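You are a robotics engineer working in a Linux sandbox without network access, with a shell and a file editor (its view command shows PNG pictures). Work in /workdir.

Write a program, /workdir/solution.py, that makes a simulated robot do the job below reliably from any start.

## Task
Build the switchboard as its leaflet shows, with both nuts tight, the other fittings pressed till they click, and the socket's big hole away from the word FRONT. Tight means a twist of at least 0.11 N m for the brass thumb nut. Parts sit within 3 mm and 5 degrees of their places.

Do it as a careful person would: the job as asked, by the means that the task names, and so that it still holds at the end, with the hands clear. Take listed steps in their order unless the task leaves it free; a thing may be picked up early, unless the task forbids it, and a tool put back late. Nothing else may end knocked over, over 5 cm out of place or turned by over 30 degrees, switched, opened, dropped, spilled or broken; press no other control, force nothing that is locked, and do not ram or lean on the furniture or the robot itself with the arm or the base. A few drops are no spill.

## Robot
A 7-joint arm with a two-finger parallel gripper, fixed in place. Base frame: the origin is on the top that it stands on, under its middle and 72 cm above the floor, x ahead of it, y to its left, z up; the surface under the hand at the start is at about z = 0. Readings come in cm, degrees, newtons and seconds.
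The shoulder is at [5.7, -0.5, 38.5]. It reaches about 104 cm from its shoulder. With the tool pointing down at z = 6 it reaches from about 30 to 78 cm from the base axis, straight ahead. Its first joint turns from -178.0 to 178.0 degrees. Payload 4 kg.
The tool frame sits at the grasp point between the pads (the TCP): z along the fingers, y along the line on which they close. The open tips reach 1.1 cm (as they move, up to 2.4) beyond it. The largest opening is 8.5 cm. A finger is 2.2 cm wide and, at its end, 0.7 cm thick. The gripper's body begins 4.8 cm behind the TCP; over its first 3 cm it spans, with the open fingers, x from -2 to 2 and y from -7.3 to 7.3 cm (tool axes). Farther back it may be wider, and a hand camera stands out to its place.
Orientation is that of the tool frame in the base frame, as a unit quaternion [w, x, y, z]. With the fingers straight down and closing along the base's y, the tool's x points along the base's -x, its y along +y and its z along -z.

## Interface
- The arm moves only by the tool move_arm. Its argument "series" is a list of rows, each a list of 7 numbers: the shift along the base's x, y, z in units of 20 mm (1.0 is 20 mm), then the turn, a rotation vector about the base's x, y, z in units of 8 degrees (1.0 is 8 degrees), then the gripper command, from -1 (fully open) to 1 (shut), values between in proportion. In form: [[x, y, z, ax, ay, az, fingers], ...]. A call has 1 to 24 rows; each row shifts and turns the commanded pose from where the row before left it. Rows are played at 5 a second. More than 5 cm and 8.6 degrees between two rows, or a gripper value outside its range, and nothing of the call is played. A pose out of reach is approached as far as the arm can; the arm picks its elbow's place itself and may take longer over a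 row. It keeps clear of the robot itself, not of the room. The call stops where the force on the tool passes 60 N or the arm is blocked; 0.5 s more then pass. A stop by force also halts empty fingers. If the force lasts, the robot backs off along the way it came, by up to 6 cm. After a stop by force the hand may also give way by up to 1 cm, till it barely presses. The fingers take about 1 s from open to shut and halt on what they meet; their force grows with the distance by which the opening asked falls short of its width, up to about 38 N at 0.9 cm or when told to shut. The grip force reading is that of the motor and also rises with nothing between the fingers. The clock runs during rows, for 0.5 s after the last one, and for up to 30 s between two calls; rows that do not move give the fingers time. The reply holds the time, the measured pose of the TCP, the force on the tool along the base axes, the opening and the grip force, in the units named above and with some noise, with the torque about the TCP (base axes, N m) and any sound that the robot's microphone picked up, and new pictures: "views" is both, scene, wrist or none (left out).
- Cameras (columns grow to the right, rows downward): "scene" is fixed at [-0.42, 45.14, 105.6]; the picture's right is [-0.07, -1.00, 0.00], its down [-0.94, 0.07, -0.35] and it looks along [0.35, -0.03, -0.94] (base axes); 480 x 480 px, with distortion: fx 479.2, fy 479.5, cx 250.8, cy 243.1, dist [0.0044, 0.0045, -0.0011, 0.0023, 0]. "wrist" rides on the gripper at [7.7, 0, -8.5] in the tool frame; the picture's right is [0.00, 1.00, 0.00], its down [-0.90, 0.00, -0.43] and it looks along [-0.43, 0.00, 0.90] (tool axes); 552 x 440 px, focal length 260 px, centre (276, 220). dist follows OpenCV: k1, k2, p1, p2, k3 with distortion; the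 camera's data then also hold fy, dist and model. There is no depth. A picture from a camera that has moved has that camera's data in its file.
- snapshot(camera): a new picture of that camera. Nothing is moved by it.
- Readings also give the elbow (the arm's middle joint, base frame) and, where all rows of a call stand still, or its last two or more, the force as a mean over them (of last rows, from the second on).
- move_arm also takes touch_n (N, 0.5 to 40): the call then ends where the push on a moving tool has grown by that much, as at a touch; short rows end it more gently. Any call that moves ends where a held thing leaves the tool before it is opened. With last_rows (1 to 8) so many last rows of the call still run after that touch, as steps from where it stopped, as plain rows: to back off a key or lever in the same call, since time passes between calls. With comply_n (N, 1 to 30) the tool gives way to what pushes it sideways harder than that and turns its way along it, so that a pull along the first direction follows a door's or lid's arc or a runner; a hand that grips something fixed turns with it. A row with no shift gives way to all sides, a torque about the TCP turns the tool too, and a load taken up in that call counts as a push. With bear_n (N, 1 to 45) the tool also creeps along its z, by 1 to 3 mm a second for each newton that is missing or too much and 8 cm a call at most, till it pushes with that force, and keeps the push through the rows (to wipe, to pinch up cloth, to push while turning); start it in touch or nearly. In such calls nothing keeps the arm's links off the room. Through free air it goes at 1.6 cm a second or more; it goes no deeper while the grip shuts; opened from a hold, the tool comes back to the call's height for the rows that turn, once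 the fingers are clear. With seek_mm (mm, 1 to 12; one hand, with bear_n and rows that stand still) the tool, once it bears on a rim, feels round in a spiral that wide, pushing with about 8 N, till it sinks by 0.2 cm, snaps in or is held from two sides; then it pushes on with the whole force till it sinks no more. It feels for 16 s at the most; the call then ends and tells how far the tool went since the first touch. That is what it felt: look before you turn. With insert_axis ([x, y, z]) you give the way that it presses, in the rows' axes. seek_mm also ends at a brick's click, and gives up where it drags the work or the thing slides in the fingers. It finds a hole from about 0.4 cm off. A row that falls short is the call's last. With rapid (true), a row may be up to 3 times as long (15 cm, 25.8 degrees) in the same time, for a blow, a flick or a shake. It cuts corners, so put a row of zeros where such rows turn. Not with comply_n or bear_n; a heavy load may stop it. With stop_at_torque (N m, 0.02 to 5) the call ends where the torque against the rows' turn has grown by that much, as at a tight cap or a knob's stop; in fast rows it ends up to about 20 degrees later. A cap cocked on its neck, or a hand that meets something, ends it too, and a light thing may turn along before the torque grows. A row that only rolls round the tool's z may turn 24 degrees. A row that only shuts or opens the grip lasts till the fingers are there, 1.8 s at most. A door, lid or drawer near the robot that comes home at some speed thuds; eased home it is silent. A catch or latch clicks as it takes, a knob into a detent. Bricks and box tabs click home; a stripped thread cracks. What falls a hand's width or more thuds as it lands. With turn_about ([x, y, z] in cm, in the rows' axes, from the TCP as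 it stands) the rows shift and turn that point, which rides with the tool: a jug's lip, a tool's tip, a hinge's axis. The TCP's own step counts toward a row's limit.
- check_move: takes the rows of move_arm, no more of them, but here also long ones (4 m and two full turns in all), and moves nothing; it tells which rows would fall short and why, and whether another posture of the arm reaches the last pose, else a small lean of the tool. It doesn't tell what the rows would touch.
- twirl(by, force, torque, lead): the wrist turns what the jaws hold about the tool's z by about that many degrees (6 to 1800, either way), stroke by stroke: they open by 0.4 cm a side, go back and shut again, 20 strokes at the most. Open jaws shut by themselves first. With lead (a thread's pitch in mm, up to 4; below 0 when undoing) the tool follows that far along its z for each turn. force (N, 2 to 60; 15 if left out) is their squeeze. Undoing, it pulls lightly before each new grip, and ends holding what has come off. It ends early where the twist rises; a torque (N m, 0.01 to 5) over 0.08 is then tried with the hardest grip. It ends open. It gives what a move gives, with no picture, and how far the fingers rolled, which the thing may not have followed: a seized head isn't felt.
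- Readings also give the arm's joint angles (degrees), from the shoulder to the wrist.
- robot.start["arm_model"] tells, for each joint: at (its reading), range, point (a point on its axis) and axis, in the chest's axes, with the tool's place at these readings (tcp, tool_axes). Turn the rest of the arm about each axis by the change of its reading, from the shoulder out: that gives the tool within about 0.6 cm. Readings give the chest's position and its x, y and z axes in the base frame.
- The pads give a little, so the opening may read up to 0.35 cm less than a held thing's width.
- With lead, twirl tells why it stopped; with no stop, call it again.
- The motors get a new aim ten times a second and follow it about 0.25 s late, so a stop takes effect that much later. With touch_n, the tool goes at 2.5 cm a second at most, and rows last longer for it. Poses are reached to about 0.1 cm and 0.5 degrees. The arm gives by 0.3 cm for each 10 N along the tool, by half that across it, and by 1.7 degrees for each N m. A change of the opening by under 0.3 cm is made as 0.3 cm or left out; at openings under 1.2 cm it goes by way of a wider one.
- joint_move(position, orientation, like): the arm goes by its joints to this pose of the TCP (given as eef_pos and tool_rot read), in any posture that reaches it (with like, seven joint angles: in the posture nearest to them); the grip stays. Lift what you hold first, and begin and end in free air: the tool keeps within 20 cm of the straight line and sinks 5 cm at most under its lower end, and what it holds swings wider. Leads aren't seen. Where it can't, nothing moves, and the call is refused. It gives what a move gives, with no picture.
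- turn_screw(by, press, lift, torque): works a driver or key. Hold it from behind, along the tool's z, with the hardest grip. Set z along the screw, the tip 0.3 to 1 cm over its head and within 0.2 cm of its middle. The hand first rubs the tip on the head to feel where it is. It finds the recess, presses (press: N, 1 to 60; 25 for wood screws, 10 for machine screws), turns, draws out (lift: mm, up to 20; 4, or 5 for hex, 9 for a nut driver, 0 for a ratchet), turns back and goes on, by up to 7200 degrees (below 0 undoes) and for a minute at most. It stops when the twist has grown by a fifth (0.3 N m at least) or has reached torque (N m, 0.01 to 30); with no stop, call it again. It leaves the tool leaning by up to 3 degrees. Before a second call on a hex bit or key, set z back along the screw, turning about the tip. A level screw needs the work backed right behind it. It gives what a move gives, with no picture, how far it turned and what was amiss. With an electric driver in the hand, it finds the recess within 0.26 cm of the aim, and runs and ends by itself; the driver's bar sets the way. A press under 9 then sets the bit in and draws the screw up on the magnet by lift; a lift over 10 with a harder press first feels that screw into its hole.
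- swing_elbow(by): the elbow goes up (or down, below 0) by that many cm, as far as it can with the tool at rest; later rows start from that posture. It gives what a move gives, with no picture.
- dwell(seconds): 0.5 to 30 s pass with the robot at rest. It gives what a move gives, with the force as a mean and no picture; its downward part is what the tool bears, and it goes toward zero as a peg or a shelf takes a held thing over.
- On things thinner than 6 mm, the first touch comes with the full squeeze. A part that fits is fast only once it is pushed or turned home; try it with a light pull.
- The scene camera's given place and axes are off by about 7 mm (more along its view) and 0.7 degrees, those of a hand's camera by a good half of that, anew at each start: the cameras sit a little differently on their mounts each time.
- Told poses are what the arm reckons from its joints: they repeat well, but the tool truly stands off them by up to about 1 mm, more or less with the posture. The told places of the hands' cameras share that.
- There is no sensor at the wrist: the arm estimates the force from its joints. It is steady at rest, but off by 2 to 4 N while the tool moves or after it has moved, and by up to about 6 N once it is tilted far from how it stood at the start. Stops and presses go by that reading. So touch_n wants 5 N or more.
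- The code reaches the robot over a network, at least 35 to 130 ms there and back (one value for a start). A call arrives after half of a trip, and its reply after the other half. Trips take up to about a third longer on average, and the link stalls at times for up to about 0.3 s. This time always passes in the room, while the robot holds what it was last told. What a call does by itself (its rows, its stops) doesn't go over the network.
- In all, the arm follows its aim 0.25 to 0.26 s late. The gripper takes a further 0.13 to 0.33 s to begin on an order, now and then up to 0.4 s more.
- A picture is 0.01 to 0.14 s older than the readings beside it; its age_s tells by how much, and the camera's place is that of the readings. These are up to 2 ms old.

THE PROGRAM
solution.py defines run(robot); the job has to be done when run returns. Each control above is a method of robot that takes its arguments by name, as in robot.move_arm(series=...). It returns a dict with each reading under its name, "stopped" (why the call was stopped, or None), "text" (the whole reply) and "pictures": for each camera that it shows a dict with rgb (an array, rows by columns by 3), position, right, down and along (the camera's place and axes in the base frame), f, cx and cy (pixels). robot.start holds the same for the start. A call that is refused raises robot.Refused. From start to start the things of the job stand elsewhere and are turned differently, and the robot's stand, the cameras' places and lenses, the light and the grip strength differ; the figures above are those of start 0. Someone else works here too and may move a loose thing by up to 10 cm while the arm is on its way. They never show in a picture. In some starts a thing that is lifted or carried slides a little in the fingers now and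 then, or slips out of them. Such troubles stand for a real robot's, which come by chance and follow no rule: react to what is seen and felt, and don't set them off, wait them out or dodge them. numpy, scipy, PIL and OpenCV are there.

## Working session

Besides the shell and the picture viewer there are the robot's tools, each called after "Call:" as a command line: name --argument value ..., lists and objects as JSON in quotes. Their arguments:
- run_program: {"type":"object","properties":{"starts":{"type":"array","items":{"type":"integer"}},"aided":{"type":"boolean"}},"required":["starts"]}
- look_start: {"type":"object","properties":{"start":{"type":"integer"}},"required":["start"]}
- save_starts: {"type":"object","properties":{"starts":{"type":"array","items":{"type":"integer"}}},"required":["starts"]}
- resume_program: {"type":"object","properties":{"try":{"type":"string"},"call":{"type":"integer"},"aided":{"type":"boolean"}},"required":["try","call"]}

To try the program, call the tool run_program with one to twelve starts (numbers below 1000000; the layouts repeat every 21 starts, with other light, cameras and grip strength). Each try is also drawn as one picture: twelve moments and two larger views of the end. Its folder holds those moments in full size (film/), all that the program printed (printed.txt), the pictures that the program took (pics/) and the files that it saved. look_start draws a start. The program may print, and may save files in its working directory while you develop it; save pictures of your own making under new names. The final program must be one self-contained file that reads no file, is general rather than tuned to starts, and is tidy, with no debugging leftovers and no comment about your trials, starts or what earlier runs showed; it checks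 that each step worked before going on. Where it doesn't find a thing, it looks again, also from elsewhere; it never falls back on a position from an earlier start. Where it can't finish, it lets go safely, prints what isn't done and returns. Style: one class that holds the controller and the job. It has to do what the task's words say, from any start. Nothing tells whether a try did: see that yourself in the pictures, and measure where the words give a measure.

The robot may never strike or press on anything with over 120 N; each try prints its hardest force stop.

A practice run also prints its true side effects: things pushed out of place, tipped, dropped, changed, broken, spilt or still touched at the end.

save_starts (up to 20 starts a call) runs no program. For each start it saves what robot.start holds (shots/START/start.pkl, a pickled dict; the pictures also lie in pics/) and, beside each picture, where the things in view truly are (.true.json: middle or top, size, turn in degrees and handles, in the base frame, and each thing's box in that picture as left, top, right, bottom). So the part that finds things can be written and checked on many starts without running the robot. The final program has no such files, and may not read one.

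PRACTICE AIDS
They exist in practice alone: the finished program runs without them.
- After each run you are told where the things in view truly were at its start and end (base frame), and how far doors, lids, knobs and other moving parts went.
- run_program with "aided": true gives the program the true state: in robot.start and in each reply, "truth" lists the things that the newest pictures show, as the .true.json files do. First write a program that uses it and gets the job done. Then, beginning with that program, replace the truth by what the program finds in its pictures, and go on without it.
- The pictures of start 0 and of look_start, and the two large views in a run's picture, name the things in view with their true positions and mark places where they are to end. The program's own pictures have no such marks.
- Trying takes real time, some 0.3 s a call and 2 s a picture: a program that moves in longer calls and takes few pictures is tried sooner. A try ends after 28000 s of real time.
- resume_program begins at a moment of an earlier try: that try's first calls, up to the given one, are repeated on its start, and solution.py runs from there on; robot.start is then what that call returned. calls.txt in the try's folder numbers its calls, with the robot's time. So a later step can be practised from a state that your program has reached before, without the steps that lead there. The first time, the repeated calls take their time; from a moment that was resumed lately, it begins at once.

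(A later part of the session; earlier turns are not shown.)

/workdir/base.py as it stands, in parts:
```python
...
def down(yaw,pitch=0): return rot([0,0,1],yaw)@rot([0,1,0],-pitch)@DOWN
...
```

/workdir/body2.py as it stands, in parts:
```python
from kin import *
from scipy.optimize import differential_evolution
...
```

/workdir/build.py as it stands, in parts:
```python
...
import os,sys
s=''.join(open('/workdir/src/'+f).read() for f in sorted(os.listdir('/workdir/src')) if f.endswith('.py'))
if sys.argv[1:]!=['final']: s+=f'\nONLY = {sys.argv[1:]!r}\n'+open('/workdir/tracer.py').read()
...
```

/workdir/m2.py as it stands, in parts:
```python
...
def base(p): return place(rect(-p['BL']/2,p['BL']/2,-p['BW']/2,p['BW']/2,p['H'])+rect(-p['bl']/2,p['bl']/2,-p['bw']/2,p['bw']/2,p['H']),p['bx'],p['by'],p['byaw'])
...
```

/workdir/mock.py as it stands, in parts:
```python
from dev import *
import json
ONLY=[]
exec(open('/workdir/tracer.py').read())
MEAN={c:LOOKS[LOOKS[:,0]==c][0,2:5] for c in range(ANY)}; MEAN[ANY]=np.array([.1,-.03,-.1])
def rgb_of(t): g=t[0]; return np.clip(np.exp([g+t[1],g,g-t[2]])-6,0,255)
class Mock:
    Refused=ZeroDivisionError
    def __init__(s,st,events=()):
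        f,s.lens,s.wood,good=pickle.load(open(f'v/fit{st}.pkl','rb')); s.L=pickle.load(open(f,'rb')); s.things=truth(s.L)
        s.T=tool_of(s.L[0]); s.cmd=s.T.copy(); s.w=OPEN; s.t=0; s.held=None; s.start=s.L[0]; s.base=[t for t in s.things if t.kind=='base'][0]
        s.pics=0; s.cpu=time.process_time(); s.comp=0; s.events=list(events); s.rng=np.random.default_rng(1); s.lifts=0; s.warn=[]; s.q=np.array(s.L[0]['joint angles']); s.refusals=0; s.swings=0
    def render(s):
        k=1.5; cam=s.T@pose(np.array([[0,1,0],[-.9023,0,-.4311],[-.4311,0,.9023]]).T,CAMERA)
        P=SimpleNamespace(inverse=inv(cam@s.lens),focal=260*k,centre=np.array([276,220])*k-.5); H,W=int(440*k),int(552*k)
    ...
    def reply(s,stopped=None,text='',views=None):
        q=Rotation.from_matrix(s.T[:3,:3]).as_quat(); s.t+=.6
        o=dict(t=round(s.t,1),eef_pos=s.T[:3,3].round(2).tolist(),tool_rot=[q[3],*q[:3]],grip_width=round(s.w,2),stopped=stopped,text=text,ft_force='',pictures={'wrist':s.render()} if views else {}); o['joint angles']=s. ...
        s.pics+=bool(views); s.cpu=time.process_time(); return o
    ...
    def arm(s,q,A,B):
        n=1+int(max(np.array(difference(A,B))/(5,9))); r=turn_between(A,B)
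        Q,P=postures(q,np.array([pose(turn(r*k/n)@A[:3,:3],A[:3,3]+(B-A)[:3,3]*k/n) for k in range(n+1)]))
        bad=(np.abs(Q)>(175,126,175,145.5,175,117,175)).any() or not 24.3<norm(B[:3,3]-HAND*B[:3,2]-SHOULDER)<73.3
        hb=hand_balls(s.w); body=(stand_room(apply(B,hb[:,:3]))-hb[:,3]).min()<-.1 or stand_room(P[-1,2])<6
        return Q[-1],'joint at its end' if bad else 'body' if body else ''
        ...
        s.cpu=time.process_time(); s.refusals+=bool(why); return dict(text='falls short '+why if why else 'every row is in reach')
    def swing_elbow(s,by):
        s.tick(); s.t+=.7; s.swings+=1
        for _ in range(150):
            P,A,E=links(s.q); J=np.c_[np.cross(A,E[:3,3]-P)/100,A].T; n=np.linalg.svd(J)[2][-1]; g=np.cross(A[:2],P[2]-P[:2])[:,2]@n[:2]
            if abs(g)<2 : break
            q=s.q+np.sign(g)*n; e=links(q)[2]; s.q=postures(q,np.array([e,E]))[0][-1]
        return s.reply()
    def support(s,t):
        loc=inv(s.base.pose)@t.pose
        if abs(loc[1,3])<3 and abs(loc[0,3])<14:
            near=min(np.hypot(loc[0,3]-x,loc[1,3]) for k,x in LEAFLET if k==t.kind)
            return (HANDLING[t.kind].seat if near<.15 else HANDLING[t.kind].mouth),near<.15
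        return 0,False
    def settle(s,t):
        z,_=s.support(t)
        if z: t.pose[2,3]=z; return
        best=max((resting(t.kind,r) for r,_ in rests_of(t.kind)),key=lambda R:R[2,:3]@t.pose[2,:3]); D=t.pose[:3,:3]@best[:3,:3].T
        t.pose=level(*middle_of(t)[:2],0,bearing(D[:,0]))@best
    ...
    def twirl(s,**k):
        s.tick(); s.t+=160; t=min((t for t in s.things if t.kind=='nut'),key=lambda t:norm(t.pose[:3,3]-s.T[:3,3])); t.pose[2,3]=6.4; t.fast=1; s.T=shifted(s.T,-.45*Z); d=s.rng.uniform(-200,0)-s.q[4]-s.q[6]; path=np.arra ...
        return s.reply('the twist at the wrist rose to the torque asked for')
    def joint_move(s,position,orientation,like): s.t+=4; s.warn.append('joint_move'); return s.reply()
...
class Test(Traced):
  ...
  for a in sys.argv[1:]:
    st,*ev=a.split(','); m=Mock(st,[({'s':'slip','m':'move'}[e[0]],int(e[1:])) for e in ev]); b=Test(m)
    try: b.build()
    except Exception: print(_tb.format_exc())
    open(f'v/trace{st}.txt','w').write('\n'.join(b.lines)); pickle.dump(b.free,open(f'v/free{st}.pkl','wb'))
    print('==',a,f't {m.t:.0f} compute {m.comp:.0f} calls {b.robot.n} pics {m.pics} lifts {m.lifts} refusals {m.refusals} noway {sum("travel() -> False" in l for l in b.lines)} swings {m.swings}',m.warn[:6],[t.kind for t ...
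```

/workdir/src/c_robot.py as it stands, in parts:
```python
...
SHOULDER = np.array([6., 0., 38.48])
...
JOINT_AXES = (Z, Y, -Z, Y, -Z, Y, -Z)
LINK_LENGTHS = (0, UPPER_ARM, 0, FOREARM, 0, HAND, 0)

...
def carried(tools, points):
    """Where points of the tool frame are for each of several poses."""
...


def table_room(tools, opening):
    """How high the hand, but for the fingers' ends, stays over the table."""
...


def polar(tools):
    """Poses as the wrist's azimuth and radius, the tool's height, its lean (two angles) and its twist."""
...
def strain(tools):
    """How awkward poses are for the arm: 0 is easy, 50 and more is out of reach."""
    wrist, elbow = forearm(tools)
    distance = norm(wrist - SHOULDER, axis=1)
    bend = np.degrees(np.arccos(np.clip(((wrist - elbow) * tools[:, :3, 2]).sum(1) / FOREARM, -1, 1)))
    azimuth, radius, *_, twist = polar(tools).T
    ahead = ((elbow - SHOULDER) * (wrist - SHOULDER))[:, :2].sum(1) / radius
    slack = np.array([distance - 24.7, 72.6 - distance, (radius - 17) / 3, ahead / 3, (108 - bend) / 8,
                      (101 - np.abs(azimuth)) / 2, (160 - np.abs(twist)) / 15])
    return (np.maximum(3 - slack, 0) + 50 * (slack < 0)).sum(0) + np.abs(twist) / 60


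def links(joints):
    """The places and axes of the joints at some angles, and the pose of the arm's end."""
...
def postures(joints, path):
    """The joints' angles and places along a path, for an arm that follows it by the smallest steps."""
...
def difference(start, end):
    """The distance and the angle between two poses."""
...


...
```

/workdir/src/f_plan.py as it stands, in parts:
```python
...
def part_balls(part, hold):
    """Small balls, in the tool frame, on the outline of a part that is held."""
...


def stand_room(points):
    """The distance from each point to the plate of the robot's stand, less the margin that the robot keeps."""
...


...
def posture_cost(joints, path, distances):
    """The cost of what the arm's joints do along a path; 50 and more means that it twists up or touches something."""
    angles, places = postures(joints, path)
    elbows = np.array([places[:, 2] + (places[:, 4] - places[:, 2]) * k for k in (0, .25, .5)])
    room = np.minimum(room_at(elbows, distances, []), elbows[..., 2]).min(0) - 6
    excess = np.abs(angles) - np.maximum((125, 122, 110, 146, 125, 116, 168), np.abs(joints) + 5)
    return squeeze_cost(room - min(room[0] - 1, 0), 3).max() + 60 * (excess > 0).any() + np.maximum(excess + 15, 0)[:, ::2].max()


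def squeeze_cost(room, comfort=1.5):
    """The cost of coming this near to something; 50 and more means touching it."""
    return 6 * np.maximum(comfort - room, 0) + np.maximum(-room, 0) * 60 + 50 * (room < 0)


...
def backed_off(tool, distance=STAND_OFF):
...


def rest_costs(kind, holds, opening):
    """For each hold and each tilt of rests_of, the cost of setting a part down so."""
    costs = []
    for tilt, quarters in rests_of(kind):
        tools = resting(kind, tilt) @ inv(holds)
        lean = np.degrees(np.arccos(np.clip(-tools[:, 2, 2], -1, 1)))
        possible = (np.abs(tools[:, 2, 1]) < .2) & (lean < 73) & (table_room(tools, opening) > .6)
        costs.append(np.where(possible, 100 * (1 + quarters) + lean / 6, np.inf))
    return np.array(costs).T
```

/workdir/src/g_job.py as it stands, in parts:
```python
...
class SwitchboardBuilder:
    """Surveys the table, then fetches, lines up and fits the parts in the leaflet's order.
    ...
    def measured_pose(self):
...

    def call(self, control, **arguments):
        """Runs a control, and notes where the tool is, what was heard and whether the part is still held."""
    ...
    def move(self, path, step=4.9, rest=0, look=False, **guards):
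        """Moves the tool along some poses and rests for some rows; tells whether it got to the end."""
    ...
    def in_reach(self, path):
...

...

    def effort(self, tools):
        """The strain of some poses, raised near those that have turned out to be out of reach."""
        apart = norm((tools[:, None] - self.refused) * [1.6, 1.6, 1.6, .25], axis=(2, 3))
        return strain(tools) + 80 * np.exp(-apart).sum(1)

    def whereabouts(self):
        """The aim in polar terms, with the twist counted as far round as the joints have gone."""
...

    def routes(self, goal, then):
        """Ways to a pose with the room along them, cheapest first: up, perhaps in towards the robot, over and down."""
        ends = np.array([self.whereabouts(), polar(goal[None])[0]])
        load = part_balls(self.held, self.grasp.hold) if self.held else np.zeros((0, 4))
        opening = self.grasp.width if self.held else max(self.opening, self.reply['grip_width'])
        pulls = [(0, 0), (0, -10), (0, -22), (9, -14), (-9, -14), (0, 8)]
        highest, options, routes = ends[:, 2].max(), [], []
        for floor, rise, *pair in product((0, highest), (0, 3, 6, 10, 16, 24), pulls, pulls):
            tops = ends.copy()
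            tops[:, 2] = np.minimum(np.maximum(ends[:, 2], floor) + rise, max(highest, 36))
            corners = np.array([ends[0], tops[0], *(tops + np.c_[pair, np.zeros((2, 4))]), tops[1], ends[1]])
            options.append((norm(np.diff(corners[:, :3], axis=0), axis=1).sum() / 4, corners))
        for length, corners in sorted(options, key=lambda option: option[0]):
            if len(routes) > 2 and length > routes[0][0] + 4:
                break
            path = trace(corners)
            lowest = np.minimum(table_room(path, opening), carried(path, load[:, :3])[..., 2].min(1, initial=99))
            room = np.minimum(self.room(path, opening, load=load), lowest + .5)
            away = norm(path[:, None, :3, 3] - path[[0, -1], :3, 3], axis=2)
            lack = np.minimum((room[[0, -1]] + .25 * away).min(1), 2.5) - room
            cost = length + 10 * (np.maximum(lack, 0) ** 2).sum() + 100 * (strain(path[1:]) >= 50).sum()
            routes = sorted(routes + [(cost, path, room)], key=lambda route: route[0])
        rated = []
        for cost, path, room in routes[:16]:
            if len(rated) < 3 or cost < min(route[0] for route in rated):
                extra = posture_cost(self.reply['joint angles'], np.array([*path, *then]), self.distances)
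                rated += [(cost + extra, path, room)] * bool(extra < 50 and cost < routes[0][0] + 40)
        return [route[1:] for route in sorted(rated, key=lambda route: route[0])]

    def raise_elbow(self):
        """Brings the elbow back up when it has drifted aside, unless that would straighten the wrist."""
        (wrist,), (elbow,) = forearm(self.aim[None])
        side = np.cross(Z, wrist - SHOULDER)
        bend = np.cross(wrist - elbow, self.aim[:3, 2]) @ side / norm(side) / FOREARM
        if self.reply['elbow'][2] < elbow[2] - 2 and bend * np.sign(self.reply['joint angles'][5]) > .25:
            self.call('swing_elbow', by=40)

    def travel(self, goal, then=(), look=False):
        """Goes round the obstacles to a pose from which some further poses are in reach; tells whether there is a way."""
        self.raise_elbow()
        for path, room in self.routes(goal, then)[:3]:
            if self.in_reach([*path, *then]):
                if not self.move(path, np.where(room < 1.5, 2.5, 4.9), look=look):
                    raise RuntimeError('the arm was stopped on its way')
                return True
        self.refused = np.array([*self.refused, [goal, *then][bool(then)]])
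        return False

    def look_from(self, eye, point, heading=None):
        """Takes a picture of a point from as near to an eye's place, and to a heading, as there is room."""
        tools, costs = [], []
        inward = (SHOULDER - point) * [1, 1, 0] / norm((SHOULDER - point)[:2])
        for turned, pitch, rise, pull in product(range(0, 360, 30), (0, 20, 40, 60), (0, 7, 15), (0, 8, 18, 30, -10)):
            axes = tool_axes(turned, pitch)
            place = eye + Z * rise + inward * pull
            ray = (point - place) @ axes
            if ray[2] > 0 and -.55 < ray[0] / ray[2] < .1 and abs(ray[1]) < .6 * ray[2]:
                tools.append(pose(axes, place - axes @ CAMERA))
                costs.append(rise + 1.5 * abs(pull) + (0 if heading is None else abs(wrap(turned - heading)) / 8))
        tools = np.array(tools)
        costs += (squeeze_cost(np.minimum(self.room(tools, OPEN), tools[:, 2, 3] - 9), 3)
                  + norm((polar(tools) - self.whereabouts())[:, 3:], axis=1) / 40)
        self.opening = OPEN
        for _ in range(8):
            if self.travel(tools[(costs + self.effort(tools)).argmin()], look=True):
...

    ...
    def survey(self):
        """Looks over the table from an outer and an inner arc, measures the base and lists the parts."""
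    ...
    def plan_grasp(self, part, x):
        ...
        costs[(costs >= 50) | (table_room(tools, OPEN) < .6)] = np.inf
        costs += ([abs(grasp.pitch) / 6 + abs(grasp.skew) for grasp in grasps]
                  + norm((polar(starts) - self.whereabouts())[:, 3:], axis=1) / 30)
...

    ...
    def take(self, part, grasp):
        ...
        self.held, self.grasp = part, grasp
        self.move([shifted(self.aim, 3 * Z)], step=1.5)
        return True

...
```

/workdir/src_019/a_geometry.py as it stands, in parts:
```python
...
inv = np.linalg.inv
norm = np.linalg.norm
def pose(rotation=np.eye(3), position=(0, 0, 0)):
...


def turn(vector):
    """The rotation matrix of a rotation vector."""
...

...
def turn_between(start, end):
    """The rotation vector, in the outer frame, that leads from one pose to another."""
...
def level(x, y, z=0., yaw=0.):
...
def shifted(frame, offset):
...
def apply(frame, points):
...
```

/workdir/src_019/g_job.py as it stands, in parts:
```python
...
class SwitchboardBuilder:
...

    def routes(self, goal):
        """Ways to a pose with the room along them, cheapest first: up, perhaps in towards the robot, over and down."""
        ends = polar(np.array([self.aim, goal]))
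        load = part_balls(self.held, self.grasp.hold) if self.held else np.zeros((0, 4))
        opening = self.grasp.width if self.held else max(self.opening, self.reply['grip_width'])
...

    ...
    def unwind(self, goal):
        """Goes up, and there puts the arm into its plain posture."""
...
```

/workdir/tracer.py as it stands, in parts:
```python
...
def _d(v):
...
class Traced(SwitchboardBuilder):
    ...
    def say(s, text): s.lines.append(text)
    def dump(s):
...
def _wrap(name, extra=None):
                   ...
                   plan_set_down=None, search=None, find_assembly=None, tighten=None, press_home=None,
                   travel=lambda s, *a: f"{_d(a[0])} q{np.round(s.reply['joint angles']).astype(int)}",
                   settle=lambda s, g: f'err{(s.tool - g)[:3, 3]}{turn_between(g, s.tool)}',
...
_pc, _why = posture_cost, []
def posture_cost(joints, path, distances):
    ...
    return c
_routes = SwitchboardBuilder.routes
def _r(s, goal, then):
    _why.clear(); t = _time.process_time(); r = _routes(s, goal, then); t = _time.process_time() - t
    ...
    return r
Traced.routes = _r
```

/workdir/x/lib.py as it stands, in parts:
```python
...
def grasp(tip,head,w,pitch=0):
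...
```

```bash
cd /workdir && cat > ed.py <<'EOF'
def sub(f,a,b,n=1):
    s=open(f).read(); assert s.count(a)>=1,(f,a); open(f,'w').write(s.replace(a,b) if n==0 else s.replace(a,b,n))
def between(f,a,b,new):
    s=open(f).read(); i=s.index(a); j=s.index(b,i); open(f,'w').write(s[:i]+new+s[j:])
a,b,c,d,e,f,g=['/workdir/src/'+n for n in 'a_geometry.py b_shapes.py c_robot.py d_vision.py e_search.py f_plan.py g_job.py'.split()]
t,m='/workdir/tracer.py','/workdir/mock.py'
EOF
python3 - <<'EOF'
from ed import *
sub(c,"""    slack = np.array([distance - 24.7, 72.6 - distance, (radius - 17) / 3, ahead / 3, (108 - bend) / 8,
                      (101 - np.abs(azimuth)) / 2, (160 - np.abs(twist)) / 15])""",
"""    nearest = np.hypot(radius, np.maximum(np.abs(wrist[:, 2] + 1.5 - SHOULDER[2]) - 1.5, 0))
    slack = np.array([(nearest - 24.7) / 2, 72.6 - distance, (radius - 17) / 3, ahead / 3, (108 - bend) / 8,
                      (101 - np.abs(azimuth)) / 2, (160 - np.abs(twist)) / 15])""")
sub(g,"""        pulls = [(0, 0), (0, -10), (0, -22), (9, -14), (-9, -14), (0, 8)]
        highest, options, routes = ends[:, 2].max(), [], []
        for floor, rise, *pair in product((0, highest), (0, 3, 6, 10, 16, 24), pulls, pulls):
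""","""        pulls = [np.outer(which, pull) for which in ((1, 0), (0, 1), (1, 1))
                 for pull in ((0, -10), (0, -22), (9, -14), (-9, -14), (0, 8))]
        highest, options, routes = ends[:, 2].max(), [], []
        for floor, rise, pair in product((0, highest), (0, 3, 7, 13, 24), [np.zeros((2, 2)), *pulls]):
""")
sub(t,"_routes = SwitchboardBuilder.routes\n","_routes = SwitchboardBuilder.routes; _routes.__globals__['posture_cost'] = posture_cost\n")
sub(t,"t > 1:","t > 3:")
sub(m,"from dev import *","from kin import *")
between(m,"        n=1+int(max(np.array(difference(A,B))","        bad=","""        n=1+int(max(np.array(difference(A,B))/(5,9))); r=turn_between(A,B); Q=[]
        for k in range(1,n+1):
            G=pose(turn(r*k/n)@A[:3,:3],A[:3,3]+(B-A)[:3,3]*k/n); q=ik(q,G); Q.append(q)
        P=fk(q)[2][None,1:]
""")
sub(m,"class Mock:","""def ik(q,G):
    for it in range(6):
        T,J,_=fk(q); er=err(T,G)
        if norm(er)<2e-3: break
        dq=np.degrees(J.T@np.linalg.solve(J@J.T+2e-5*np.eye(6),er)); q=q+dq*min(1,15/np.abs(dq).max())
    return q
class Mock:""")
sub(m,"q=s.q+np.sign(g)*n; e=links(q)[2]; s.q=postures(q,np.array([e,E]))[0][-1]","s.q=ik(s.q+np.sign(g)*n,s.T)")
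sub(m,"s.q=postures(s.q,path)[0][-1]; s.cmd=s.T=path[-1]","s.cmd=s.T=path[-1]\n        for G in path: s.q=ik(s.q,G)")
sub(m,"o['elbow']=links(s.q)[0][2]","o['elbow']=fk(s.q)[2][3]")
sub(m,"(175,126,175,145.5,175,117,175)","(175,126,175,145,175,117,175)")
EOF
(timeout 280 python3 mock.py 1 > v/m1.txt 2>&1 &) ; timeout 280 python3 mock.py 12; sleep 10; cat v/m1.txt; grep -h -A1 "  routes" v/trace12.txt v/trace1.txt | cut -c1-220 | grep -v "^--" | head -40; grep -v "^    " v/trace1.txt | sed -n '/nut., 12/,$p' | head -20 | cut -c1-200
```

```text
The switchboard is built.
== 12 t 965 compute 112 calls 317 pics 43 lifts 20 refusals 0 noway 10 swings 6 [] []
  routes 0 5.9s ['c543 max[145 111  66 135  42  63  86] end[145 109  58 116 -42  17 -86] room-6@37/41 elbow[-23.  29.  28.]']
#109 t522 travel() -> False P[36.5  31.82  6.05][-71.  -3. -88.] q[-12  56  24  97 -21  47  33]
  routes 0 3.4s ['c144 max[ 30 119  63 131  64  50  79] end[ 30 117  62 119 -57  41 -79] room-1@22/28 elbow[44. 12. 26.]']
#109 t522 travel() -> False P[  7.01 -34.15   6.05][ -68.   20. -107.] q[-12  56  24  97 -21  47  33]
  routes 0 4.0s ['c533 max[135 120  68 139  69  54 136] end[-135  114  -49  129   -3  -11  136] room-6@20/26 elbow[-16. -33.  24.]']
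#109 t522 travel() -> False P[ 43.65 -22.5    6.05][ 67. -25.  70.] q[-12  56  24  97 -21  47  33]
  routes 0 5.5s ['c223 max[ 11 101  62 135  64  63 163] end[ -1  96 -49 104 -48  19 162] room-2@36/38 elbow[47.  2. 30.]']
#109 t522 travel() -> False P[20.89 51.99  6.05][ 69. -15.  78.] q[-12  56  24  97 -21  47  33]
  routes 0 2.6s ['c362 max[ 87 107  60 114  23  39 130] end[-13 102 -54 111  -8  12 130] room-4@22/24 elbow[46. -5. 26.]']
#140 t603 travel() -> False P[19.73 46.93  5.96][70. -9. 83.] q[ 87  52  14 106  -2  36  41]
  routes 0 2.3s ['c532 max[134 114  73 107  40  51  92] end[134 112  72  95 -38  51 -92] room-6@20/26 elbow[-20.  32.  28.]']
#140 t603 travel() -> False P[36.34 32.36  5.96][ -68.   20. -106.] q[ 87  52  14 106  -2  36  41]
  routes 0 2.2s ['c144 max[ 57 115  58 132  56  35  84] end[ 27 113  58 120 -51  35 -84] room-1@14/19 elbow[44. 12. 26.]']
#171 t670 travel() -> False P[  7.02 -34.15   6.04][ -68.   21. -107.] q[-58  48  14 126 -43  27  13]
  routes 0 5.4s ['c492 max[128 102  65 135  42  48 117] end[ 128   99   55   96   -8   42 -117] room-5@47/48 elbow[-20.  32.  32.]']
#171 t670 travel() -> False P[36.57 32.27  6.04][ -68.   19. -106.] q[-58  48  14 126 -43  27  13]
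  routes 0 5.2s ['c132 max[ 57  90  49 143 112  48 213] end[  5  86 -29 110 -76  37 187] room1@46/48 elbow[47.  7. 38.]']
#171 t670 travel() -> False P[19.6  47.15  6.04][70. -9. 82.] q[-58  48  14 126 -43  27  13]
  routes 0 3.7s ['c532 max[134 118  66 138  81  38 127] end[-134  113  -49  129    4  -11  127] room-6@18/24 elbow[-15. -34.  25.]']
#171 t670 travel() -> False P[ 43.64 -22.5    6.04][ 67. -25.  70.] q[-58  48  14 126 -43  27  13]
  routes 2 5.6s ['c124 max[118  92  48 126  42  84 135] end[ 116   91   40   64    3   84 -134] room-1@50/52 elbow[-12.  38.  36.]']
#175 t708 travel() -> True P[24.98 35.49  6.04][ -51.   49. -134.] q[ 101   82   13   75   33   82 -155]
===== ('nut', 12.4) t=281.0
  #64 swing q[ 66  47  10  97 -12  37 -90]
#66 t286 travel() -> True P[19.29 12.77 17.38][ -10.   17. -150.] q[  84   36   34  141  -18   25 -126]
  #67 swing q[  79   34   26  141   -7   24 -138]
#70 t298 travel() -> True P[11.07 17.85 24.38][ 10.  18. 152.] q[ 19  26 -53 137  11  43 129]
#70 t298 follow_assembly([2]) -> True base[31.15 30.05  3.7 ] y-88.0 up1.00 ag0.87 tr1.26 grid[31.23 30.03  6.  ] y-88.3 up1.00 ag0.84 tr1.52
#70 t298 take_stock([2], [13.3  12.06  0.  ], 24) -> None 
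#70 t298 search(nut) -> None 
#70 t298 plan_grasp() -> grasp[ 30.  24.   3.  12.  21. 149.] fin0 p24 sk0 w2.1 c116 
  #71 swing q[ 31  21 -36 137   0  42 143]
#73 t304 travel() -> True P[16.76 12.1   9.18][ 11.  21. 152.] q[ 17  53 -16 143   8   7 143]
#73 t304 recognise() -> nut[13.43 12.12  0.45] y-0.3 up1.00 ag0.80 tr1.40 
#73 t304 plan_grasp() -> grasp[ 30.  24.   3.  12.  21. 149.] fin0 p24 sk0 w2.1 c116 
  #76 move_ {'touch_n': 10} z2.79 F w3.68 
#78 t311 take() -> True w2.04 [-0.63 -0.    2.77] rot[23.3 -0.  -0. ]
#78 t311 plan_set_down(12.4) -> P[16.78 28.    2.79][ 22.  10. 114.] 
  #79 check falls short joint at its end
  #80 check falls short joint at its end
  #81 check falls short joint at its end
#81 t311 travel() -> False P[16.78 28.    5.29][ 22.  10. 114.] q[ 22  62 -13 145   7  -6 142]
```

```bash
cd /workdir && python3 - <<'EOF'
from ed import *
sub(f,"100 * (1 + quarters) + lean / 6","100 * (1 + quarters) + lean ** 2 / 250")
sub(g,"[abs(grasp.pitch) / 6 + abs(grasp.skew) for grasp in grasps]","[grasp.pitch ** 2 / 250 + abs(grasp.skew) for grasp in grasps]")
sub(m,"    k=0\n","    k=0\n    def say(s,text): s.lines.append(text); s.out.write(text+'\\n'); s.out.flush()\n    def dump(s): pass\n")
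sub(m,"b=Test(m)\n","b=Test(m); b.out=open(f'v/trace{st}.txt','w')\n")
sub(m,"open(f'v/trace{st}.txt','w').write('\\n'.join(b.lines)); ","")
EOF
(timeout 100 python3 mock.py 1 > v/m1.txt 2>&1 &) ; timeout 200 python3 mock.py 12;  cat v/m1.txt;  grep -v "^    " v/trace1.txt | sed -n '/nut., 12/,$p' | head -40 | cut -c1-200
```

```text
The switchboard is built.
== 12 t 940 compute 89 calls 315 pics 43 lifts 20 refusals 0 noway 4 swings 4 [] []
===== ('nut', 12.4) t=277.0
#62 t280 travel() -> True P[19.29 12.77 17.38][ -10.   17. -150.] q[  87   28   36  139   -7   34 -136]
#65 t291 travel() -> True P[11.07 17.85 24.38][ 10.  18. 152.] q[ 44  14 -16 132  -8  52 155]
#65 t291 follow_assembly([2]) -> True base[31.15 30.05  3.7 ] y-88.0 up1.00 ag0.88 tr1.26 grid[31.23 30.01  6.  ] y-88.3 up1.00 ag0.86 tr1.51
#65 t291 take_stock([2], [13.3  12.06  0.  ], 24) -> None 
#65 t291 search(nut) -> None 
#65 t291 plan_grasp() -> grasp[ 26.  28.   3.  15.  30. 154.] fin0 p33 sk0 w2.1 c115 
  routes 0 1.4s ['c79 max[ 44  62  16 135  16  51 172] end[ 17  62 -10 135 -16  13 172] room15@10/11 elbow[41. 11. 59.]']
#65 t291 travel() -> False P[17.85 12.1   8.63][ 13.  30. 157.] q[ 44  14 -16 132  -8  52 155]
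#65 t291 plan_grasp() -> grasp[ 26.  28.   3.  15.  30. -26.] fin0 p-33 sk0 w2.1 c117 
#68 t301 travel() -> True P[17.85 12.1   8.63][ 13.  30. -23.] q[ 46  53  32 133 -50  48  32]
#68 t301 recognise() -> nut[13.34 12.08  0.45] y0.1 up1.00 ag0.74 tr1.34 
#68 t301 plan_grasp() -> grasp[ 26.  28.   3.  14.  30. -26.] fin0 p-33 sk0 w2.1 c111 
  #71 move_ {'touch_n': 10} z2.76 F w3.68 
#73 t308 take() -> True w2.04 [0.93 0.   2.69] rot[-31.21  -0.    -0.  ]
#73 t308 plan_set_down(12.4) -> P[16.6  28.79  2.76][ 4. 33. -6.] 
  #74 check falls short body
  #75 check falls short body
#75 t308 travel() -> False P[16.6  28.79  5.26][ 4. 33. -6.] q[ 44  58  24 138 -62  39  41]
#75 t308 plan_set_down(12.4) -> P[ 6.34 45.6   2.76][ 12.  31. -22.] 
  #76 check falls short body
  #77 check falls short body
  #78 check falls short body
#78 t308 travel() -> False P[ 6.34 45.6   5.26][ 12.  31. -22.] q[ 44  58  24 138 -62  39  41]
#78 t308 plan_set_down(12.4) -> P[16.7  38.04  2.76][  31.  -12. -111.] 
  #79 check falls short body
  #80 check falls short body
#80 t308 travel() -> False P[16.7  38.04  5.26][  31.  -12. -111.] q[ 44  58  24 138 -62  39  41]
#80 t308 plan_set_down(12.4) -> P[ 5.88 30.68  2.76][-4. 33.  6.] 
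  #81 check falls short body
  #82 check falls short body
#82 t308 travel() -> False P[ 5.88 30.68  5.26][-4. 33.  6.] q[ 44  58  24 138 -62  39  41]
#82 t308 plan_set_down(12.4) -> P[14.16 49.68  2.76][-24.  23.  46.] 
  #83 check falls short body
  #84 check falls short body
  #85 check falls short body
#85 t308 travel() -> False P[14.16 49.68  5.26][-24.  23.  46.] q[ 44  58  24 138 -62  39  41]
#85 t308 plan_set_down(12.4) -> P[ 6.69 30.    2.76][ 28.  17. -60.] 
  #86 check falls short body
  #87 check falls short body
```

```bash
cd /workdir && python3 - <<'EOF'
from ed import *
sub(g,"        self.move([shifted(self.aim, 3 * Z)], step=1.5)\n        return True","        raised = shifted(self.aim, .8 * Z)\n        self.move([raised, backed_off(raised, 2.5 / max(-raised[2, 2], .6))], step=1.5)\n        return True")
sub(m,"body=(stand_room(apply(B,hb[:,:3]))-hb[:,3]).min()<-.1","sr=lambda B:(stand_room(apply(B,hb[:,:3]))-hb[:,3]).min(); body=sr(B)<min(-.1,sr(A)-.02)")
EOF
cat > mocks.sh <<'EOF'
#!/bin/bash
# runs mocks two at a time
printf '%s\n' "$@" | xargs -P2 -I{} sh -c 'timeout 260 python3 mock.py {} 2>&1 | cut -c1-330 || echo "{} timeout"'
EOF
chmod +x mocks.sh; ./mocks.sh 1 3 7 42 6 10
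```

```text
The switchboard is built.
== 3 t 886 compute 59 calls 323 pics 45 lifts 21 refusals 0 noway 2 swings 7 [] []
The switchboard is built.
== 1 t 982 compute 90 calls 354 pics 48 lifts 23 refusals 0 noway 6 swings 8 [] []
The switchboard is built.
== 7 t 901 compute 57 calls 331 pics 45 lifts 22 refusals 0 noway 0 swings 3 [] []
The switchboard is built.
== 42 t 888 compute 61 calls 323 pics 44 lifts 21 refusals 0 noway 0 swings 9 [] []
Setback: the indicator does not go in.
Setback: the indicator does not go in.
Setback: the indicator does not go in.
Setback: the indicator does not go in.
Setback: the indicator does not go in.
Setback: the indicator does not go in.
Setback: the indicator does not go in.
Setback: the indicator does not go in.
Stopped, as the indicator could not be fitted. Not fitted: indicator, socket, charger, cover, knob.
== 6 t 1109 compute 102 calls 478 pics 70 lifts 22 refusals 3 noway 8 swings 9 [] ['indicator', 'socket', 'charger', 'cover', 'knob']
Setback: the charger does not go in.
Setback: the charger does not go in.
Setback: the charger does not go in.
The switchboard is built.
== 10 t 1041 compute 69 calls 433 pics 60 lifts 26 refusals 0 noway 0 swings 6 [] []
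```

```bash
cd /workdir && grep -v "^    " v/trace6.txt | sed -n '/=== (.indic/,$p' | head -42 | cut -c1-200; grep -v "^    " v/trace10.txt | sed -n '/=== (.charg/,$p' | head -32 | cut -c1-200
```

```text
===== ('indicator', 2.35) t=725.7
#223 t726 plan_grasp() -> grasp[ 40.  36.   3. -17.  17.  44.] fin0 p-24 sk-12 w4.5 c140 
#225 t730 travel() -> True P[32.11 13.28  9.11][-16.  18.  41.] q[ 53  46  14 121  11  32  32]
#225 t730 recognise() -> indicator[31.9   8.63  1.14] y96.2 up0.05 ag0.84 tr1.43 
#225 t730 plan_grasp() -> grasp[ 40.  35.   3. -17.  17.  44.] fin0 p-24 sk-12 w4.5 c139 
  #228 move_ {'touch_n': 10} z2.72 F w6.9 
#230 t737 take() -> True w4.48 [-2.56  0.    2.98] rot[51.05  0.   -0.  ]
#230 t737 plan_set_down(2.35) -> P[48.07 12.16  3.64][-60. -18. -73.] 
#233 t746 travel() -> True P[48.07 12.16  6.14][-60. -18. -73.] q[ 85  86  36 131 -50 -35 -56]
  #234 move_ {'touch_n': 7} z3.66 F w4.48 
#236 t751 plan_grasp() -> grasp[ 15.  45.   5.   0.  -0. -35.] fin1 p0 sk0 w4.5 c4 
  #237 swing q[ 66  76   6 132 -68 -64 -32]
#239 t759 travel() -> True P[49.23 11.73 11.65][  0.  -0. -35.] q[  -6   48  -32  105 -141  -38  110]
#239 t759 recognise() -> indicator[49.51 11.67  1.89] y159.7 up1.00 ag0.90 tr1.49 
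#239 t759 plan_grasp() -> grasp[ 15.  45.   5.  -0.  -0. -36.] fin1 p0 sk0 w4.5 c1 
  #242 move_ {'touch_n': 10} z4.65 F w6.1 
#244 t766 take() -> True w4.5 [0.25 0.   4.65] rot[ 0. -0. -0.]
#247 t774 travel() -> True P[25.83 25.9  14.15][ 0.  0. 34.] q[  15   45  -55  127 -118  -41  153]
#247 t774 measure_hold(pic) -> True [ 0.3  -0.02  4.59] rot[ 0.11 -0.03 -0.  ] indicator[25.82 26.21 11.44] y-92.9 up1.00 ag0.90 tr1.49
#247 t774 follow_assembly([1]) -> True base[25.98 28.55  3.7 ] y-93.0 up1.00 ag0.69 tr0.92 grid[25.97 28.48  6.  ] y-93.0 up1.00 ag0.73 tr1.52
#248 t776 settle(P[25.85 25.83 11.34][ 0. -0. 35.]) -> None err[-0.  0. -0.][-0.  0. -0.]
  #249 move_ {'touch_n': 7} z11.05 F w4.5 
  #250 move_ {'seek_mm': 3} z11.05 F w4.5 
#251 t780 insert() -> False left[-0.    0.    5.36]
#253 t782 travel() -> True P[25.85 25.83 14.09][ 0. -0. 35.] q[  15   45  -55  128 -118  -41  153]
#253 t782 measure_hold(pic) -> True [ 0.3  -0.02  4.58] rot[ 0.14 -0.05 -0.  ] indicator[25.84 26.14 11.4 ] y-93.0 up1.00 ag0.90 tr1.49
#253 t782 follow_assembly([1]) -> True base[25.98 28.56  3.7 ] y-93.0 up1.00 ag0.68 tr0.92 grid[25.97 28.48  6.  ] y-93.0 up1.00 ag0.75 tr1.52
#254 t784 settle(P[25.85 25.82 11.33][ 0. -0. 35.]) -> None err[ 0.   -0.    0.01][-0. -0. -0.]
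  #255 move_ {'touch_n': 7} z11.05 F w4.5 
  #256 move_ {'seek_mm': 3} z11.05 F w4.5 
#257 t787 insert() -> False left[ 0.   -0.    5.37]
#259 t789 travel() -> True P[25.85 25.82 14.08][ 0. -0. 35.] q[  15   45  -54  128 -118  -41  153]
#259 t789 measure_hold(pic) -> True [ 0.3  -0.02  4.59] rot[ 0.14 -0.08 -0.  ] indicator[25.84 26.14 11.39] y-93.0 up1.00 ag0.90 tr1.49
#259 t789 follow_assembly([1]) -> True base[25.98 28.56  3.7 ] y-93.0 up1.00 ag0.67 tr0.92 grid[25.97 28.48  6.  ] y-93.0 up1.00 ag0.72 tr1.52
#260 t791 settle(P[25.85 25.81 11.34][ 0. -0. 35.]) -> None err[-0. -0.  0.][-0. -0.  0.]
  #261 move_ {'touch_n': 7} z11.05 F w4.5 
  #262 move_ {'seek_mm': 3} z11.05 F w4.5 
#263 t795 insert() -> False left[-0.   -0.    5.36]
#263 t795 plan_set_down(2.35) -> P[13.89 44.01  4.59][ 0. -0. 20.] 
  routes 0 1.6s ['c77 max[ 50  63  59 127 126  57 158] end[  47   58  -51  105 -118  -49  148] room16@13/15 elbow[30. 29. 57.]']
#263 t795 travel() -> False P[13.89 44.01  7.09][ 0. -0. 20.] q[  15   45  -54  128 -118  -40  153]
#263 t795 plan_set_down(2.35) -> P[40.24  5.86  4.59][ 0. -0. 30.] 
===== ('charger', 9.4) t=799.0
#272 t799 plan_grasp() -> grasp[ 64.  34.   2.   8. -41.  11.] fin0 p42 sk0 w4.5 c118 
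#274 t803 travel() -> True P[25.14 46.02  7.69][ 10. -41.  13.] q[ 63  57   1 134  12 -53   2]
#274 t803 recognise() -> charger[26.8  52.5   1.13] y-104.6 up0.05 ag0.81 tr1.41 
#274 t803 plan_grasp() -> grasp[ 64.  34.   2.   9. -41.  12.] fin0 p42 sk0 w4.5 c116 
  #277 move_ {'touch_n': 10} z2.49 F w6.1 
#279 t810 take() -> True w4.48 [1.82 0.   3.6 ] rot[-40.52   0.    -0.  ]
#279 t810 plan_set_down(9.4) -> P[17.75 34.13  3.83][-14.  43.  18.] 
#281 t815 travel() -> True P[17.75 34.13  6.33][-14.  43.  18.] q[78 68 -6 79 18 78  6]
  #282 move_ {'touch_n': 7} z3.83 F w4.48 
#284 t819 plan_grasp() -> grasp[73. 39.  5. -4.  7. 27.] fin1 p-8 sk0 w4.5 c3 
#286 t822 travel() -> True P[17.8  33.85 11.71][-4.  7. 26.] q[ 66  40 -11 116  20  33   8]
#286 t822 recognise() -> charger[17.98 32.88  1.8 ] y-80.0 up1.00 ag0.78 tr1.38 
#286 t822 plan_grasp() -> grasp[73. 39.  5. -4.  7. 27.] fin1 p-8 sk0 w4.5 c2 
  #289 move_ {'touch_n': 10} z4.78 F w6.1 
#291 t829 take() -> True w4.48 [0.67 0.   4.73] rot[-7.97  0.   -0.  ]
#293 t834 travel() -> True P[31.92 15.84 14.28][-6.  5. 54.] q[ 32  32  -7 128  23  27  32]
#293 t834 measure_hold(pic) -> True [0.74 0.02 4.69] rot[-8.15  0.01 -0.  ] charger[31.94 15.91 11.34] y-88.0 up1.00 ag0.78 tr1.38
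#293 t834 follow_assembly([1]) -> True base[31.59 25.34  3.7 ] y-88.0 up1.00 ag0.72 tr1.09 grid[31.59 25.22  6.  ] y-88.1 up1.00 ag0.76 tr1.54
#294 t836 settle(P[31.89 15.75 11.5 ][-7.  5. 54.]) -> None err[ 0. -0.  0.][-0.  0.  0.]
  #295 move_ {'touch_n': 7} z11.19 F w4.48 
  #296 move_ {'seek_mm': 3} z11.19 F w4.48 
#297 t839 insert() -> False left[ 0.   -0.    5.34]
#299 t841 travel() -> True P[31.89 15.75 14.25][-7.  5. 54.] q[ 32  32  -7 128  23  27  32]
#299 t841 measure_hold(pic) -> True [0.74 0.03 4.67] rot[-8.09  0.02 -0.  ] charger[31.91 15.82 11.31] y-88.1 up1.00 ag0.78 tr1.38
#299 t841 follow_assembly([1]) -> True base[31.59 25.38  3.7 ] y-88.0 up1.00 ag0.74 tr1.09 grid[31.59 25.21  6.  ] y-88.1 up1.00 ag0.77 tr1.54
#300 t843 settle(P[31.88 15.73 11.48][-7.  5. 54.]) -> None err[-0. -0. -0.][-0. -0.  0.]
  #301 move_ {'touch_n': 7} z11.19 F w4.48 
  #302 move_ {'seek_mm': 3} z11.19 F w4.48 
#303 t847 insert() -> False left[-0.   -0.    5.36]
#305 t848 travel() -> True P[31.88 15.73 14.23][-7.  5. 54.] q[ 32  32  -7 128  23  27  32]
#305 t848 measure_hold(pic) -> True [0.75 0.03 4.68] rot[-8.26  0.02 -0.  ] charger[31.91 15.81 11.3 ] y-88.1 up1.00 ag0.78 tr1.38
```

```bash
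cd /workdir && python3 - <<'EOF'
from ed import *
between(f,"    excess = np.abs(angles)","def squeeze_cost(",'''    excess = np.abs(angles) - np.maximum(JOINT_COMFORT, np.abs(joints) + 5)
    backwards = np.maximum(-angles[:, 5], 0) * np.maximum(np.abs(angles[:, 4]) - 30, 0) / 15
    return (squeeze_cost(room - min(room[0] - 1, 0), 3).max() + 60 * (excess > 0).any()
            + np.maximum(excess[:, ::2] + 15, 0).max() + max(backwards[-1] - backwards[0], 0))


''')
sub(c,"LINK_LENGTHS =","JOINT_COMFORT = (125, 122, 110, 146, 125, 116, 168)\nLINK_LENGTHS =")
sub(g,"bend * np.sign(self.reply['joint angles'][5]) > .25:","bend > .25 and self.reply['joint angles'][5] > 0:")
sub(g,"""    def travel(self, goal, then=(), look=False):""",'''    def unwind(self):
        """Lifts the hand, and there leads the arm joint by joint into its plain posture."""
        here = self.whereabouts()
        high = np.r_[here[0], np.clip(here[1], 34, 50), 30, here[3:5] / 2, here[5]]
        paths = [path for path, _ in self.routes(high) if self.in_reach(path)]
        if paths and self.move(paths[0]):
            joints = self.reply['joint angles']
            ends = np.array([links(step)[2] for step in np.linspace(joints, (np.clip(here[0], -80, 80), *PLAIN), 40)])
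            self.move(ends @ inv(ends[0]) @ self.aim)

    def travel(self, goal, then=(), look=False):''')
sub(c,"LINK_LENGTHS =","PLAIN = (15, 0, 100, 0, 60, 0)\nLINK_LENGTHS =")
sub(g,'''    def routes(self, goal, then):
        """Ways to a pose with the room along them, cheapest first: up, perhaps in towards the robot, over and down."""
        ends = np.array([self.whereabouts(), polar(goal[None])[0]])
''','''    def routes(self, goal):
        """The best ways to a pose in polar terms, with the room along them: up, perhaps inwards, over and down."""
        ends = np.array([self.whereabouts(), goal])
''')
between(g,"        rated = []\n","    def raise_elbow","        return [route[1:] for route in routes[:12] if route[0] < routes[0][0] + 40]\n\n")
between(g,"        self.raise_elbow()\n        for path","    def look_from",'''        self.raise_elbow()
        routes = self.routes(polar(goal[None])[0])
        costs = []
        for path, _ in routes:
            if min(costs, default=np.inf) > len(costs) or len(costs) < 3:
                costs.append(posture_cost(self.reply['joint angles'], np.array([*path, *then]), self.distances))
        for index in np.argsort(costs + np.arange(len(costs)))[:3]:
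            path, room = routes[index]
            if costs[index] < 50 and self.in_reach([*path, *then]):
                if not self.move(path, np.where(room < 1.5, 2.5, 4.9), look=look):
                    raise RuntimeError('the arm was stopped on its way')
                return True
        self.refused = np.array([*self.refused, [goal, *then][bool(then)]])
        _, _, swivel, _, roll, bend, _ = self.reply['joint angles']
        if len(self.refused) % 3 == 0 and (max(abs(swivel), abs(roll)) > 50 or bend < -10):
            self.unwind()
            self.refused = self.refused[:-3]
        return False

''')
sub(g,"""        paths = [path for path, _ in self.routes(high) if self.in_reach(path)]
        if paths and self.move(paths[0]):""","""        path = next((path for path, _ in self.routes(high) if self.in_reach(path)), None)
        if path is not None and self.move(path):""")
between(t,"_routes = SwitchboardBuilder.routes","Traced.routes = _r","""SwitchboardBuilder.routes.__globals__['posture_cost'] = posture_cost
def _tr(s, *a):
    r = f"{_d(a[0])} q{np.round(s.reply['joint angles']).astype(int)} {_why[0] if _why else ''}"; _why.clear(); return r
_wrap('travel', _tr); _wrap('unwind', lambda s: f"q{np.round(s.reply['joint angles']).astype(int)}")
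""")
sub(t,"Traced.routes = _r\n","")
s=open(t).read(); i=s.index("                   travel=lambda"); j=s.index("\n",i); open(t,'w').write(s[:i]+s[j+1:])
sub(m,"near<.15","near<.22",0)
EOF
cat > unw.py <<'EOF'
from mock import *
m=Mock(6); b=Test(m); b.out=open('/dev/null','w'); b.survey()
rng=np.random.default_rng(0)
for q in ([-6,48,-32,105,-141,-38,110],[15,45,-55,127,-118,-41,153],[-77,45,-4,113,-169,-38,-175],[164,-54,92,104,55,80,-52],[66,76,6,132,-68,-64,-32],[60,-45,72,137,46,68,-16],[-42,63,57,139,-98,50,-153],[35,92,18,101,-121,-44,-2]):
    m.q=np.array(q,float); m.T=m.cmd=fk(m.q)[0]; m.warn=[]; b.call('swing_elbow',by=0) if 0 else None
    b.reply=m.reply(); b.aim=b.tool=b.measured_pose(); z=b.aim[:3,3]
    b.unwind(); print(q,z,'->',m.q.round(),b.aim[:3,3],set(m.warn))
EOF
python3 unw.py;  ./mocks.sh 6 10
```

```text
[-6, 48, -32, 105, -141, -38, 110] [49.62 11.76 11.61] -> [ 20.  14.   7. 101.  -2.  60.   3.] [46.03 10.16 35.43] set()
[15, 45, -55, 127, -118, -41, 153] [25.99 26.5  14.47] -> [  15.   45.  -55.  127. -118.  -41.  153.] [25.99 26.5  14.47] set()
[-77, 45, -4, 113, -169, -38, -175] [ 13.01 -32.61   9.43] -> [-123.   52.  -98.   99. -125.  -88.  126.] [ 17.53 -40.29  35.02] set()
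[164, -54, 92, 104, 55, 80, -52] [41.35 22.96 27.96] -> [161. -40.  91. 100.  45.  78. -44.] [40.96 24.09 36.06] set()
[66, 76, 6, 132, -68, -64, -32] [44.7  13.71  6.72] -> [ 77.  15.  21. 101.  -7.  60.   7.] [26.48 36.72 35.11] set()
[60, -45, 72, 137, 46, 68, -16] [ 20.51 -17.23  26.57] -> [ 79. -32. 105.  98.  35.  71. -32.] [ 33.89 -33.09  36.06] set()
[-42, 63, 57, 139, -98, 50, -153] [ 11.23 -29.     4.94] -> [ -42.   63.   57.  139.  -98.   50. -153.] [ 11.23 -29.     4.94] set()
[35, 92, 18, 101, -121, -44, -2] [ 40.97 -15.97  -5.04] -> [ 38.  15.  23. 101.  -7.  60.   7.] [45.33 14.45 35.01] set()
The switchboard is built.
== 10 t 910 compute 61 calls 338 pics 48 lifts 23 refusals 0 noway 0 swings 1 [] []
Setback: the charger does not go in.
Setback: the charger does not go in.
Setback: the charger does not go in.
Setback: the charger does not go in.
Setback: the charger does not go in.
Setback: the charger does not go in.
Setback: the charger does not go in.
Setback: the charger does not go in.
Stopped, as the charger could not be fitted. Not fitted: charger, cover, knob.
== 6 t 1260 compute 114 calls 548 pics 76 lifts 26 refusals 3 noway 15 swings 5 [] ['charger', 'cover', 'knob']
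```

```bash
cd /workdir && python3 - <<'EOF'
from ed import *
between(g,"    def unwind(self):","    def travel(self",'''    def unwind(self):
        """Lifts the hand if it can, and leads the arm joint by joint into its plain posture."""
        here = self.whereabouts()
        lifts = self.routes(np.r_[here[0], np.clip(here[1], 34, 50), 30, here[3:5] / 2, here[5]])
        self.move(next((path for path, _ in lifts if self.in_reach(path)), [self.aim]))
        steps = np.linspace(self.reply['joint angles'], (np.clip(here[0], -80, 80), *PLAIN), 40)
        ends = np.array([links(joints)[2] for joints in steps])
        path = ends @ inv(ends[0]) @ self.aim
        room = self.room_on(path)
        if room.min() > min(room[0] - .3, 1):
            self.move(path)

''')
sub(g,"""        load = part_balls(self.held, self.grasp.hold) if self.held else np.zeros((0, 4))
        opening = self.grasp.width if self.held else max(self.opening, self.reply['grip_width'])
        pulls""","        pulls")
sub(g,"""            lowest = np.minimum(table_room(path, opening), carried(path, load[:, :3])[..., 2].min(1, initial=99))
            room = np.minimum(self.room(path, opening, load=load), lowest + .5)
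""","            room = self.room_on(path)\n")
sub(g,"    def effort(self, tools):",'''    def room_on(self, path):
        """The room along a path for the hand as it is now, with the table counted in."""
        load = part_balls(self.held, self.grasp.hold) if self.held else np.zeros((0, 4))
        opening = self.grasp.width if self.held else max(self.opening, self.reply['grip_width'])
        lowest = np.minimum(table_room(path, opening), carried(path, load[:, :3])[..., 2].min(1, initial=99))
        return np.minimum(self.room(path, opening, load=load), np.minimum(lowest, path[:, 2, 3] - 2) + .5)

    def effort(self, tools):''')
sub(m,"        if z: t.pose[2,3]=z; return","        if z and t.kind=='grid': t.pose=s.base.pose@level(0,0,0,0 if t.pose[:3,0]@s.base.pose[:3,0]>0 else 180)\n        if z: t.pose[2,3]=z; return")
EOF
python3 unw.py;  ./mocks.sh 6 4 5 8 9 11
```

```text
[-6, 48, -32, 105, -141, -38, 110] [49.62 11.76 11.61] -> [ -14.   32.  -45.   94. -155.  -64.  122.] [49.54 11.63 30.  ] set()
[15, 45, -55, 127, -118, -41, 153] [25.99 26.5  14.47] -> [   4.   34.  -79.   99. -142.  -73.  142.] [30.56 33.33 35.71] set()
[-77, 45, -4, 113, -169, -38, -175] [ 13.01 -32.61   9.43] -> [ -80.   21.   -8.  102. -175.  -65. -169.] [ 15.15 -36.21  30.  ] set()
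[164, -54, 92, 104, 55, 80, -52] [41.35 22.96 27.96] -> [161. -40.  91. 100.  45.  78. -44.] [40.96 24.09 36.06] set()
[66, 76, 6, 132, -68, -64, -32] [44.7  13.71  6.72] -> [  57.   17.   -5.  119. -135.  -49.   67.] [37.74 24.32 30.  ] set()
[60, -45, 72, 137, 46, 68, -16] [ 20.51 -17.23  26.57] -> [ 79. -32. 105.  98.  35.  71. -32.] [ 33.89 -33.09  36.06] set()
[-42, 63, 57, 139, -98, 50, -153] [ 11.23 -29.     4.94] -> [-52.  17.  38. 103. -13.  60.  14.] [ 12.68 -41.3   34.01] set()
[35, 92, 18, 101, -121, -44, -2] [ 40.97 -15.97  -5.04] -> [  28.   19.   11.  116. -147.  -60.   53.] [40.65 -4.56 30.  ] set()
The switchboard is built.
== 4 t 872 compute 53 calls 307 pics 43 lifts 20 refusals 0 noway 2 swings 2 [] []
The switchboard is built.
== 5 t 871 compute 53 calls 326 pics 45 lifts 22 refusals 0 noway 1 swings 4 [] []
Setback: the knob does not go in.
Setback: the knob does not go in.
The switchboard is built.
== 8 t 952 compute 55 calls 386 pics 53 lifts 24 refusals 0 noway 0 swings 2 [] []
The switchboard is built.
== 9 t 884 compute 57 calls 314 pics 44 lifts 20 refusals 0 noway 3 swings 5 [] []
The switchboard is built.
== 11 t 884 compute 54 calls 329 pics 45 lifts 22 refusals 0 noway 0 swings 4 [] []
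```

```bash
cd /workdir && grep -v "^    " v/trace6.txt | sed -n '/=== (.charg/,$p' | head -60 | cut -c1-230; grep -v "^    " v/trace8.txt | sed -n '/=== (.knob/,$p' | head -16 | cut -c1-200
```

```text
===== ('knob', -1.175) t=826.6
#295 t827 plan_grasp() -> grasp[ 63.  69.   3. -18. -28. -33.] fin0 p33 sk0 w2.8 c120 
#297 t832 travel() -> True P[48.41 67.71  8.59][-19. -27. -35.] q[ 73  71  22  55   0  29 -41] 
#297 t832 recognise() -> knob[52.43 70.24  0.75] y-1.7 up1.00 ag0.83 tr1.41 
#297 t832 plan_grasp() -> grasp[ 63.  69.   3. -19. -27. -35.] fin0 p33 sk0 w2.8 c118 
  #300 move_ {'touch_n': 10} z2.72 F w4.4 
#302 t838 take() -> True w2.76 [-0.78  0.    2.73] rot[31.21 -0.   -0.  ]
#302 t838 plan_set_down(-1.175) -> P[22.41 62.06  2.72][-12. -31. -20.] 
#304 t842 travel() -> True P[22.41 62.06  5.22][-12. -31. -20.] q[ 91  60  17  99   6  -8 -33] 
  #305 move_ {'touch_n': 7} z2.72 F w2.76 
#307 t846 plan_grasp() -> grasp[ 75.  65.   3.  -0.  -0. -15.] fin1 p0 sk0 w2.8 c1 
#309 t849 travel() -> True P[22.82 62.79  9.79][ -0.  -0. -15.] q[ 73  65  -5  56   5  60 -18] 
#309 t849 recognise() -> knob[22.81 62.81  0.75] y-117.3 up1.00 ag0.84 tr1.43 
#309 t849 plan_grasp() -> grasp[ 75.  65.   3.  -0.  -0. -12.] fin1 p0 sk0 w2.8 c0 
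  #312 move_ {'touch_n': 10} z2.79 F w4.4 
#314 t856 take() -> True w2.76 [0.   0.   2.79] rot[-0. -0. -0.]
```

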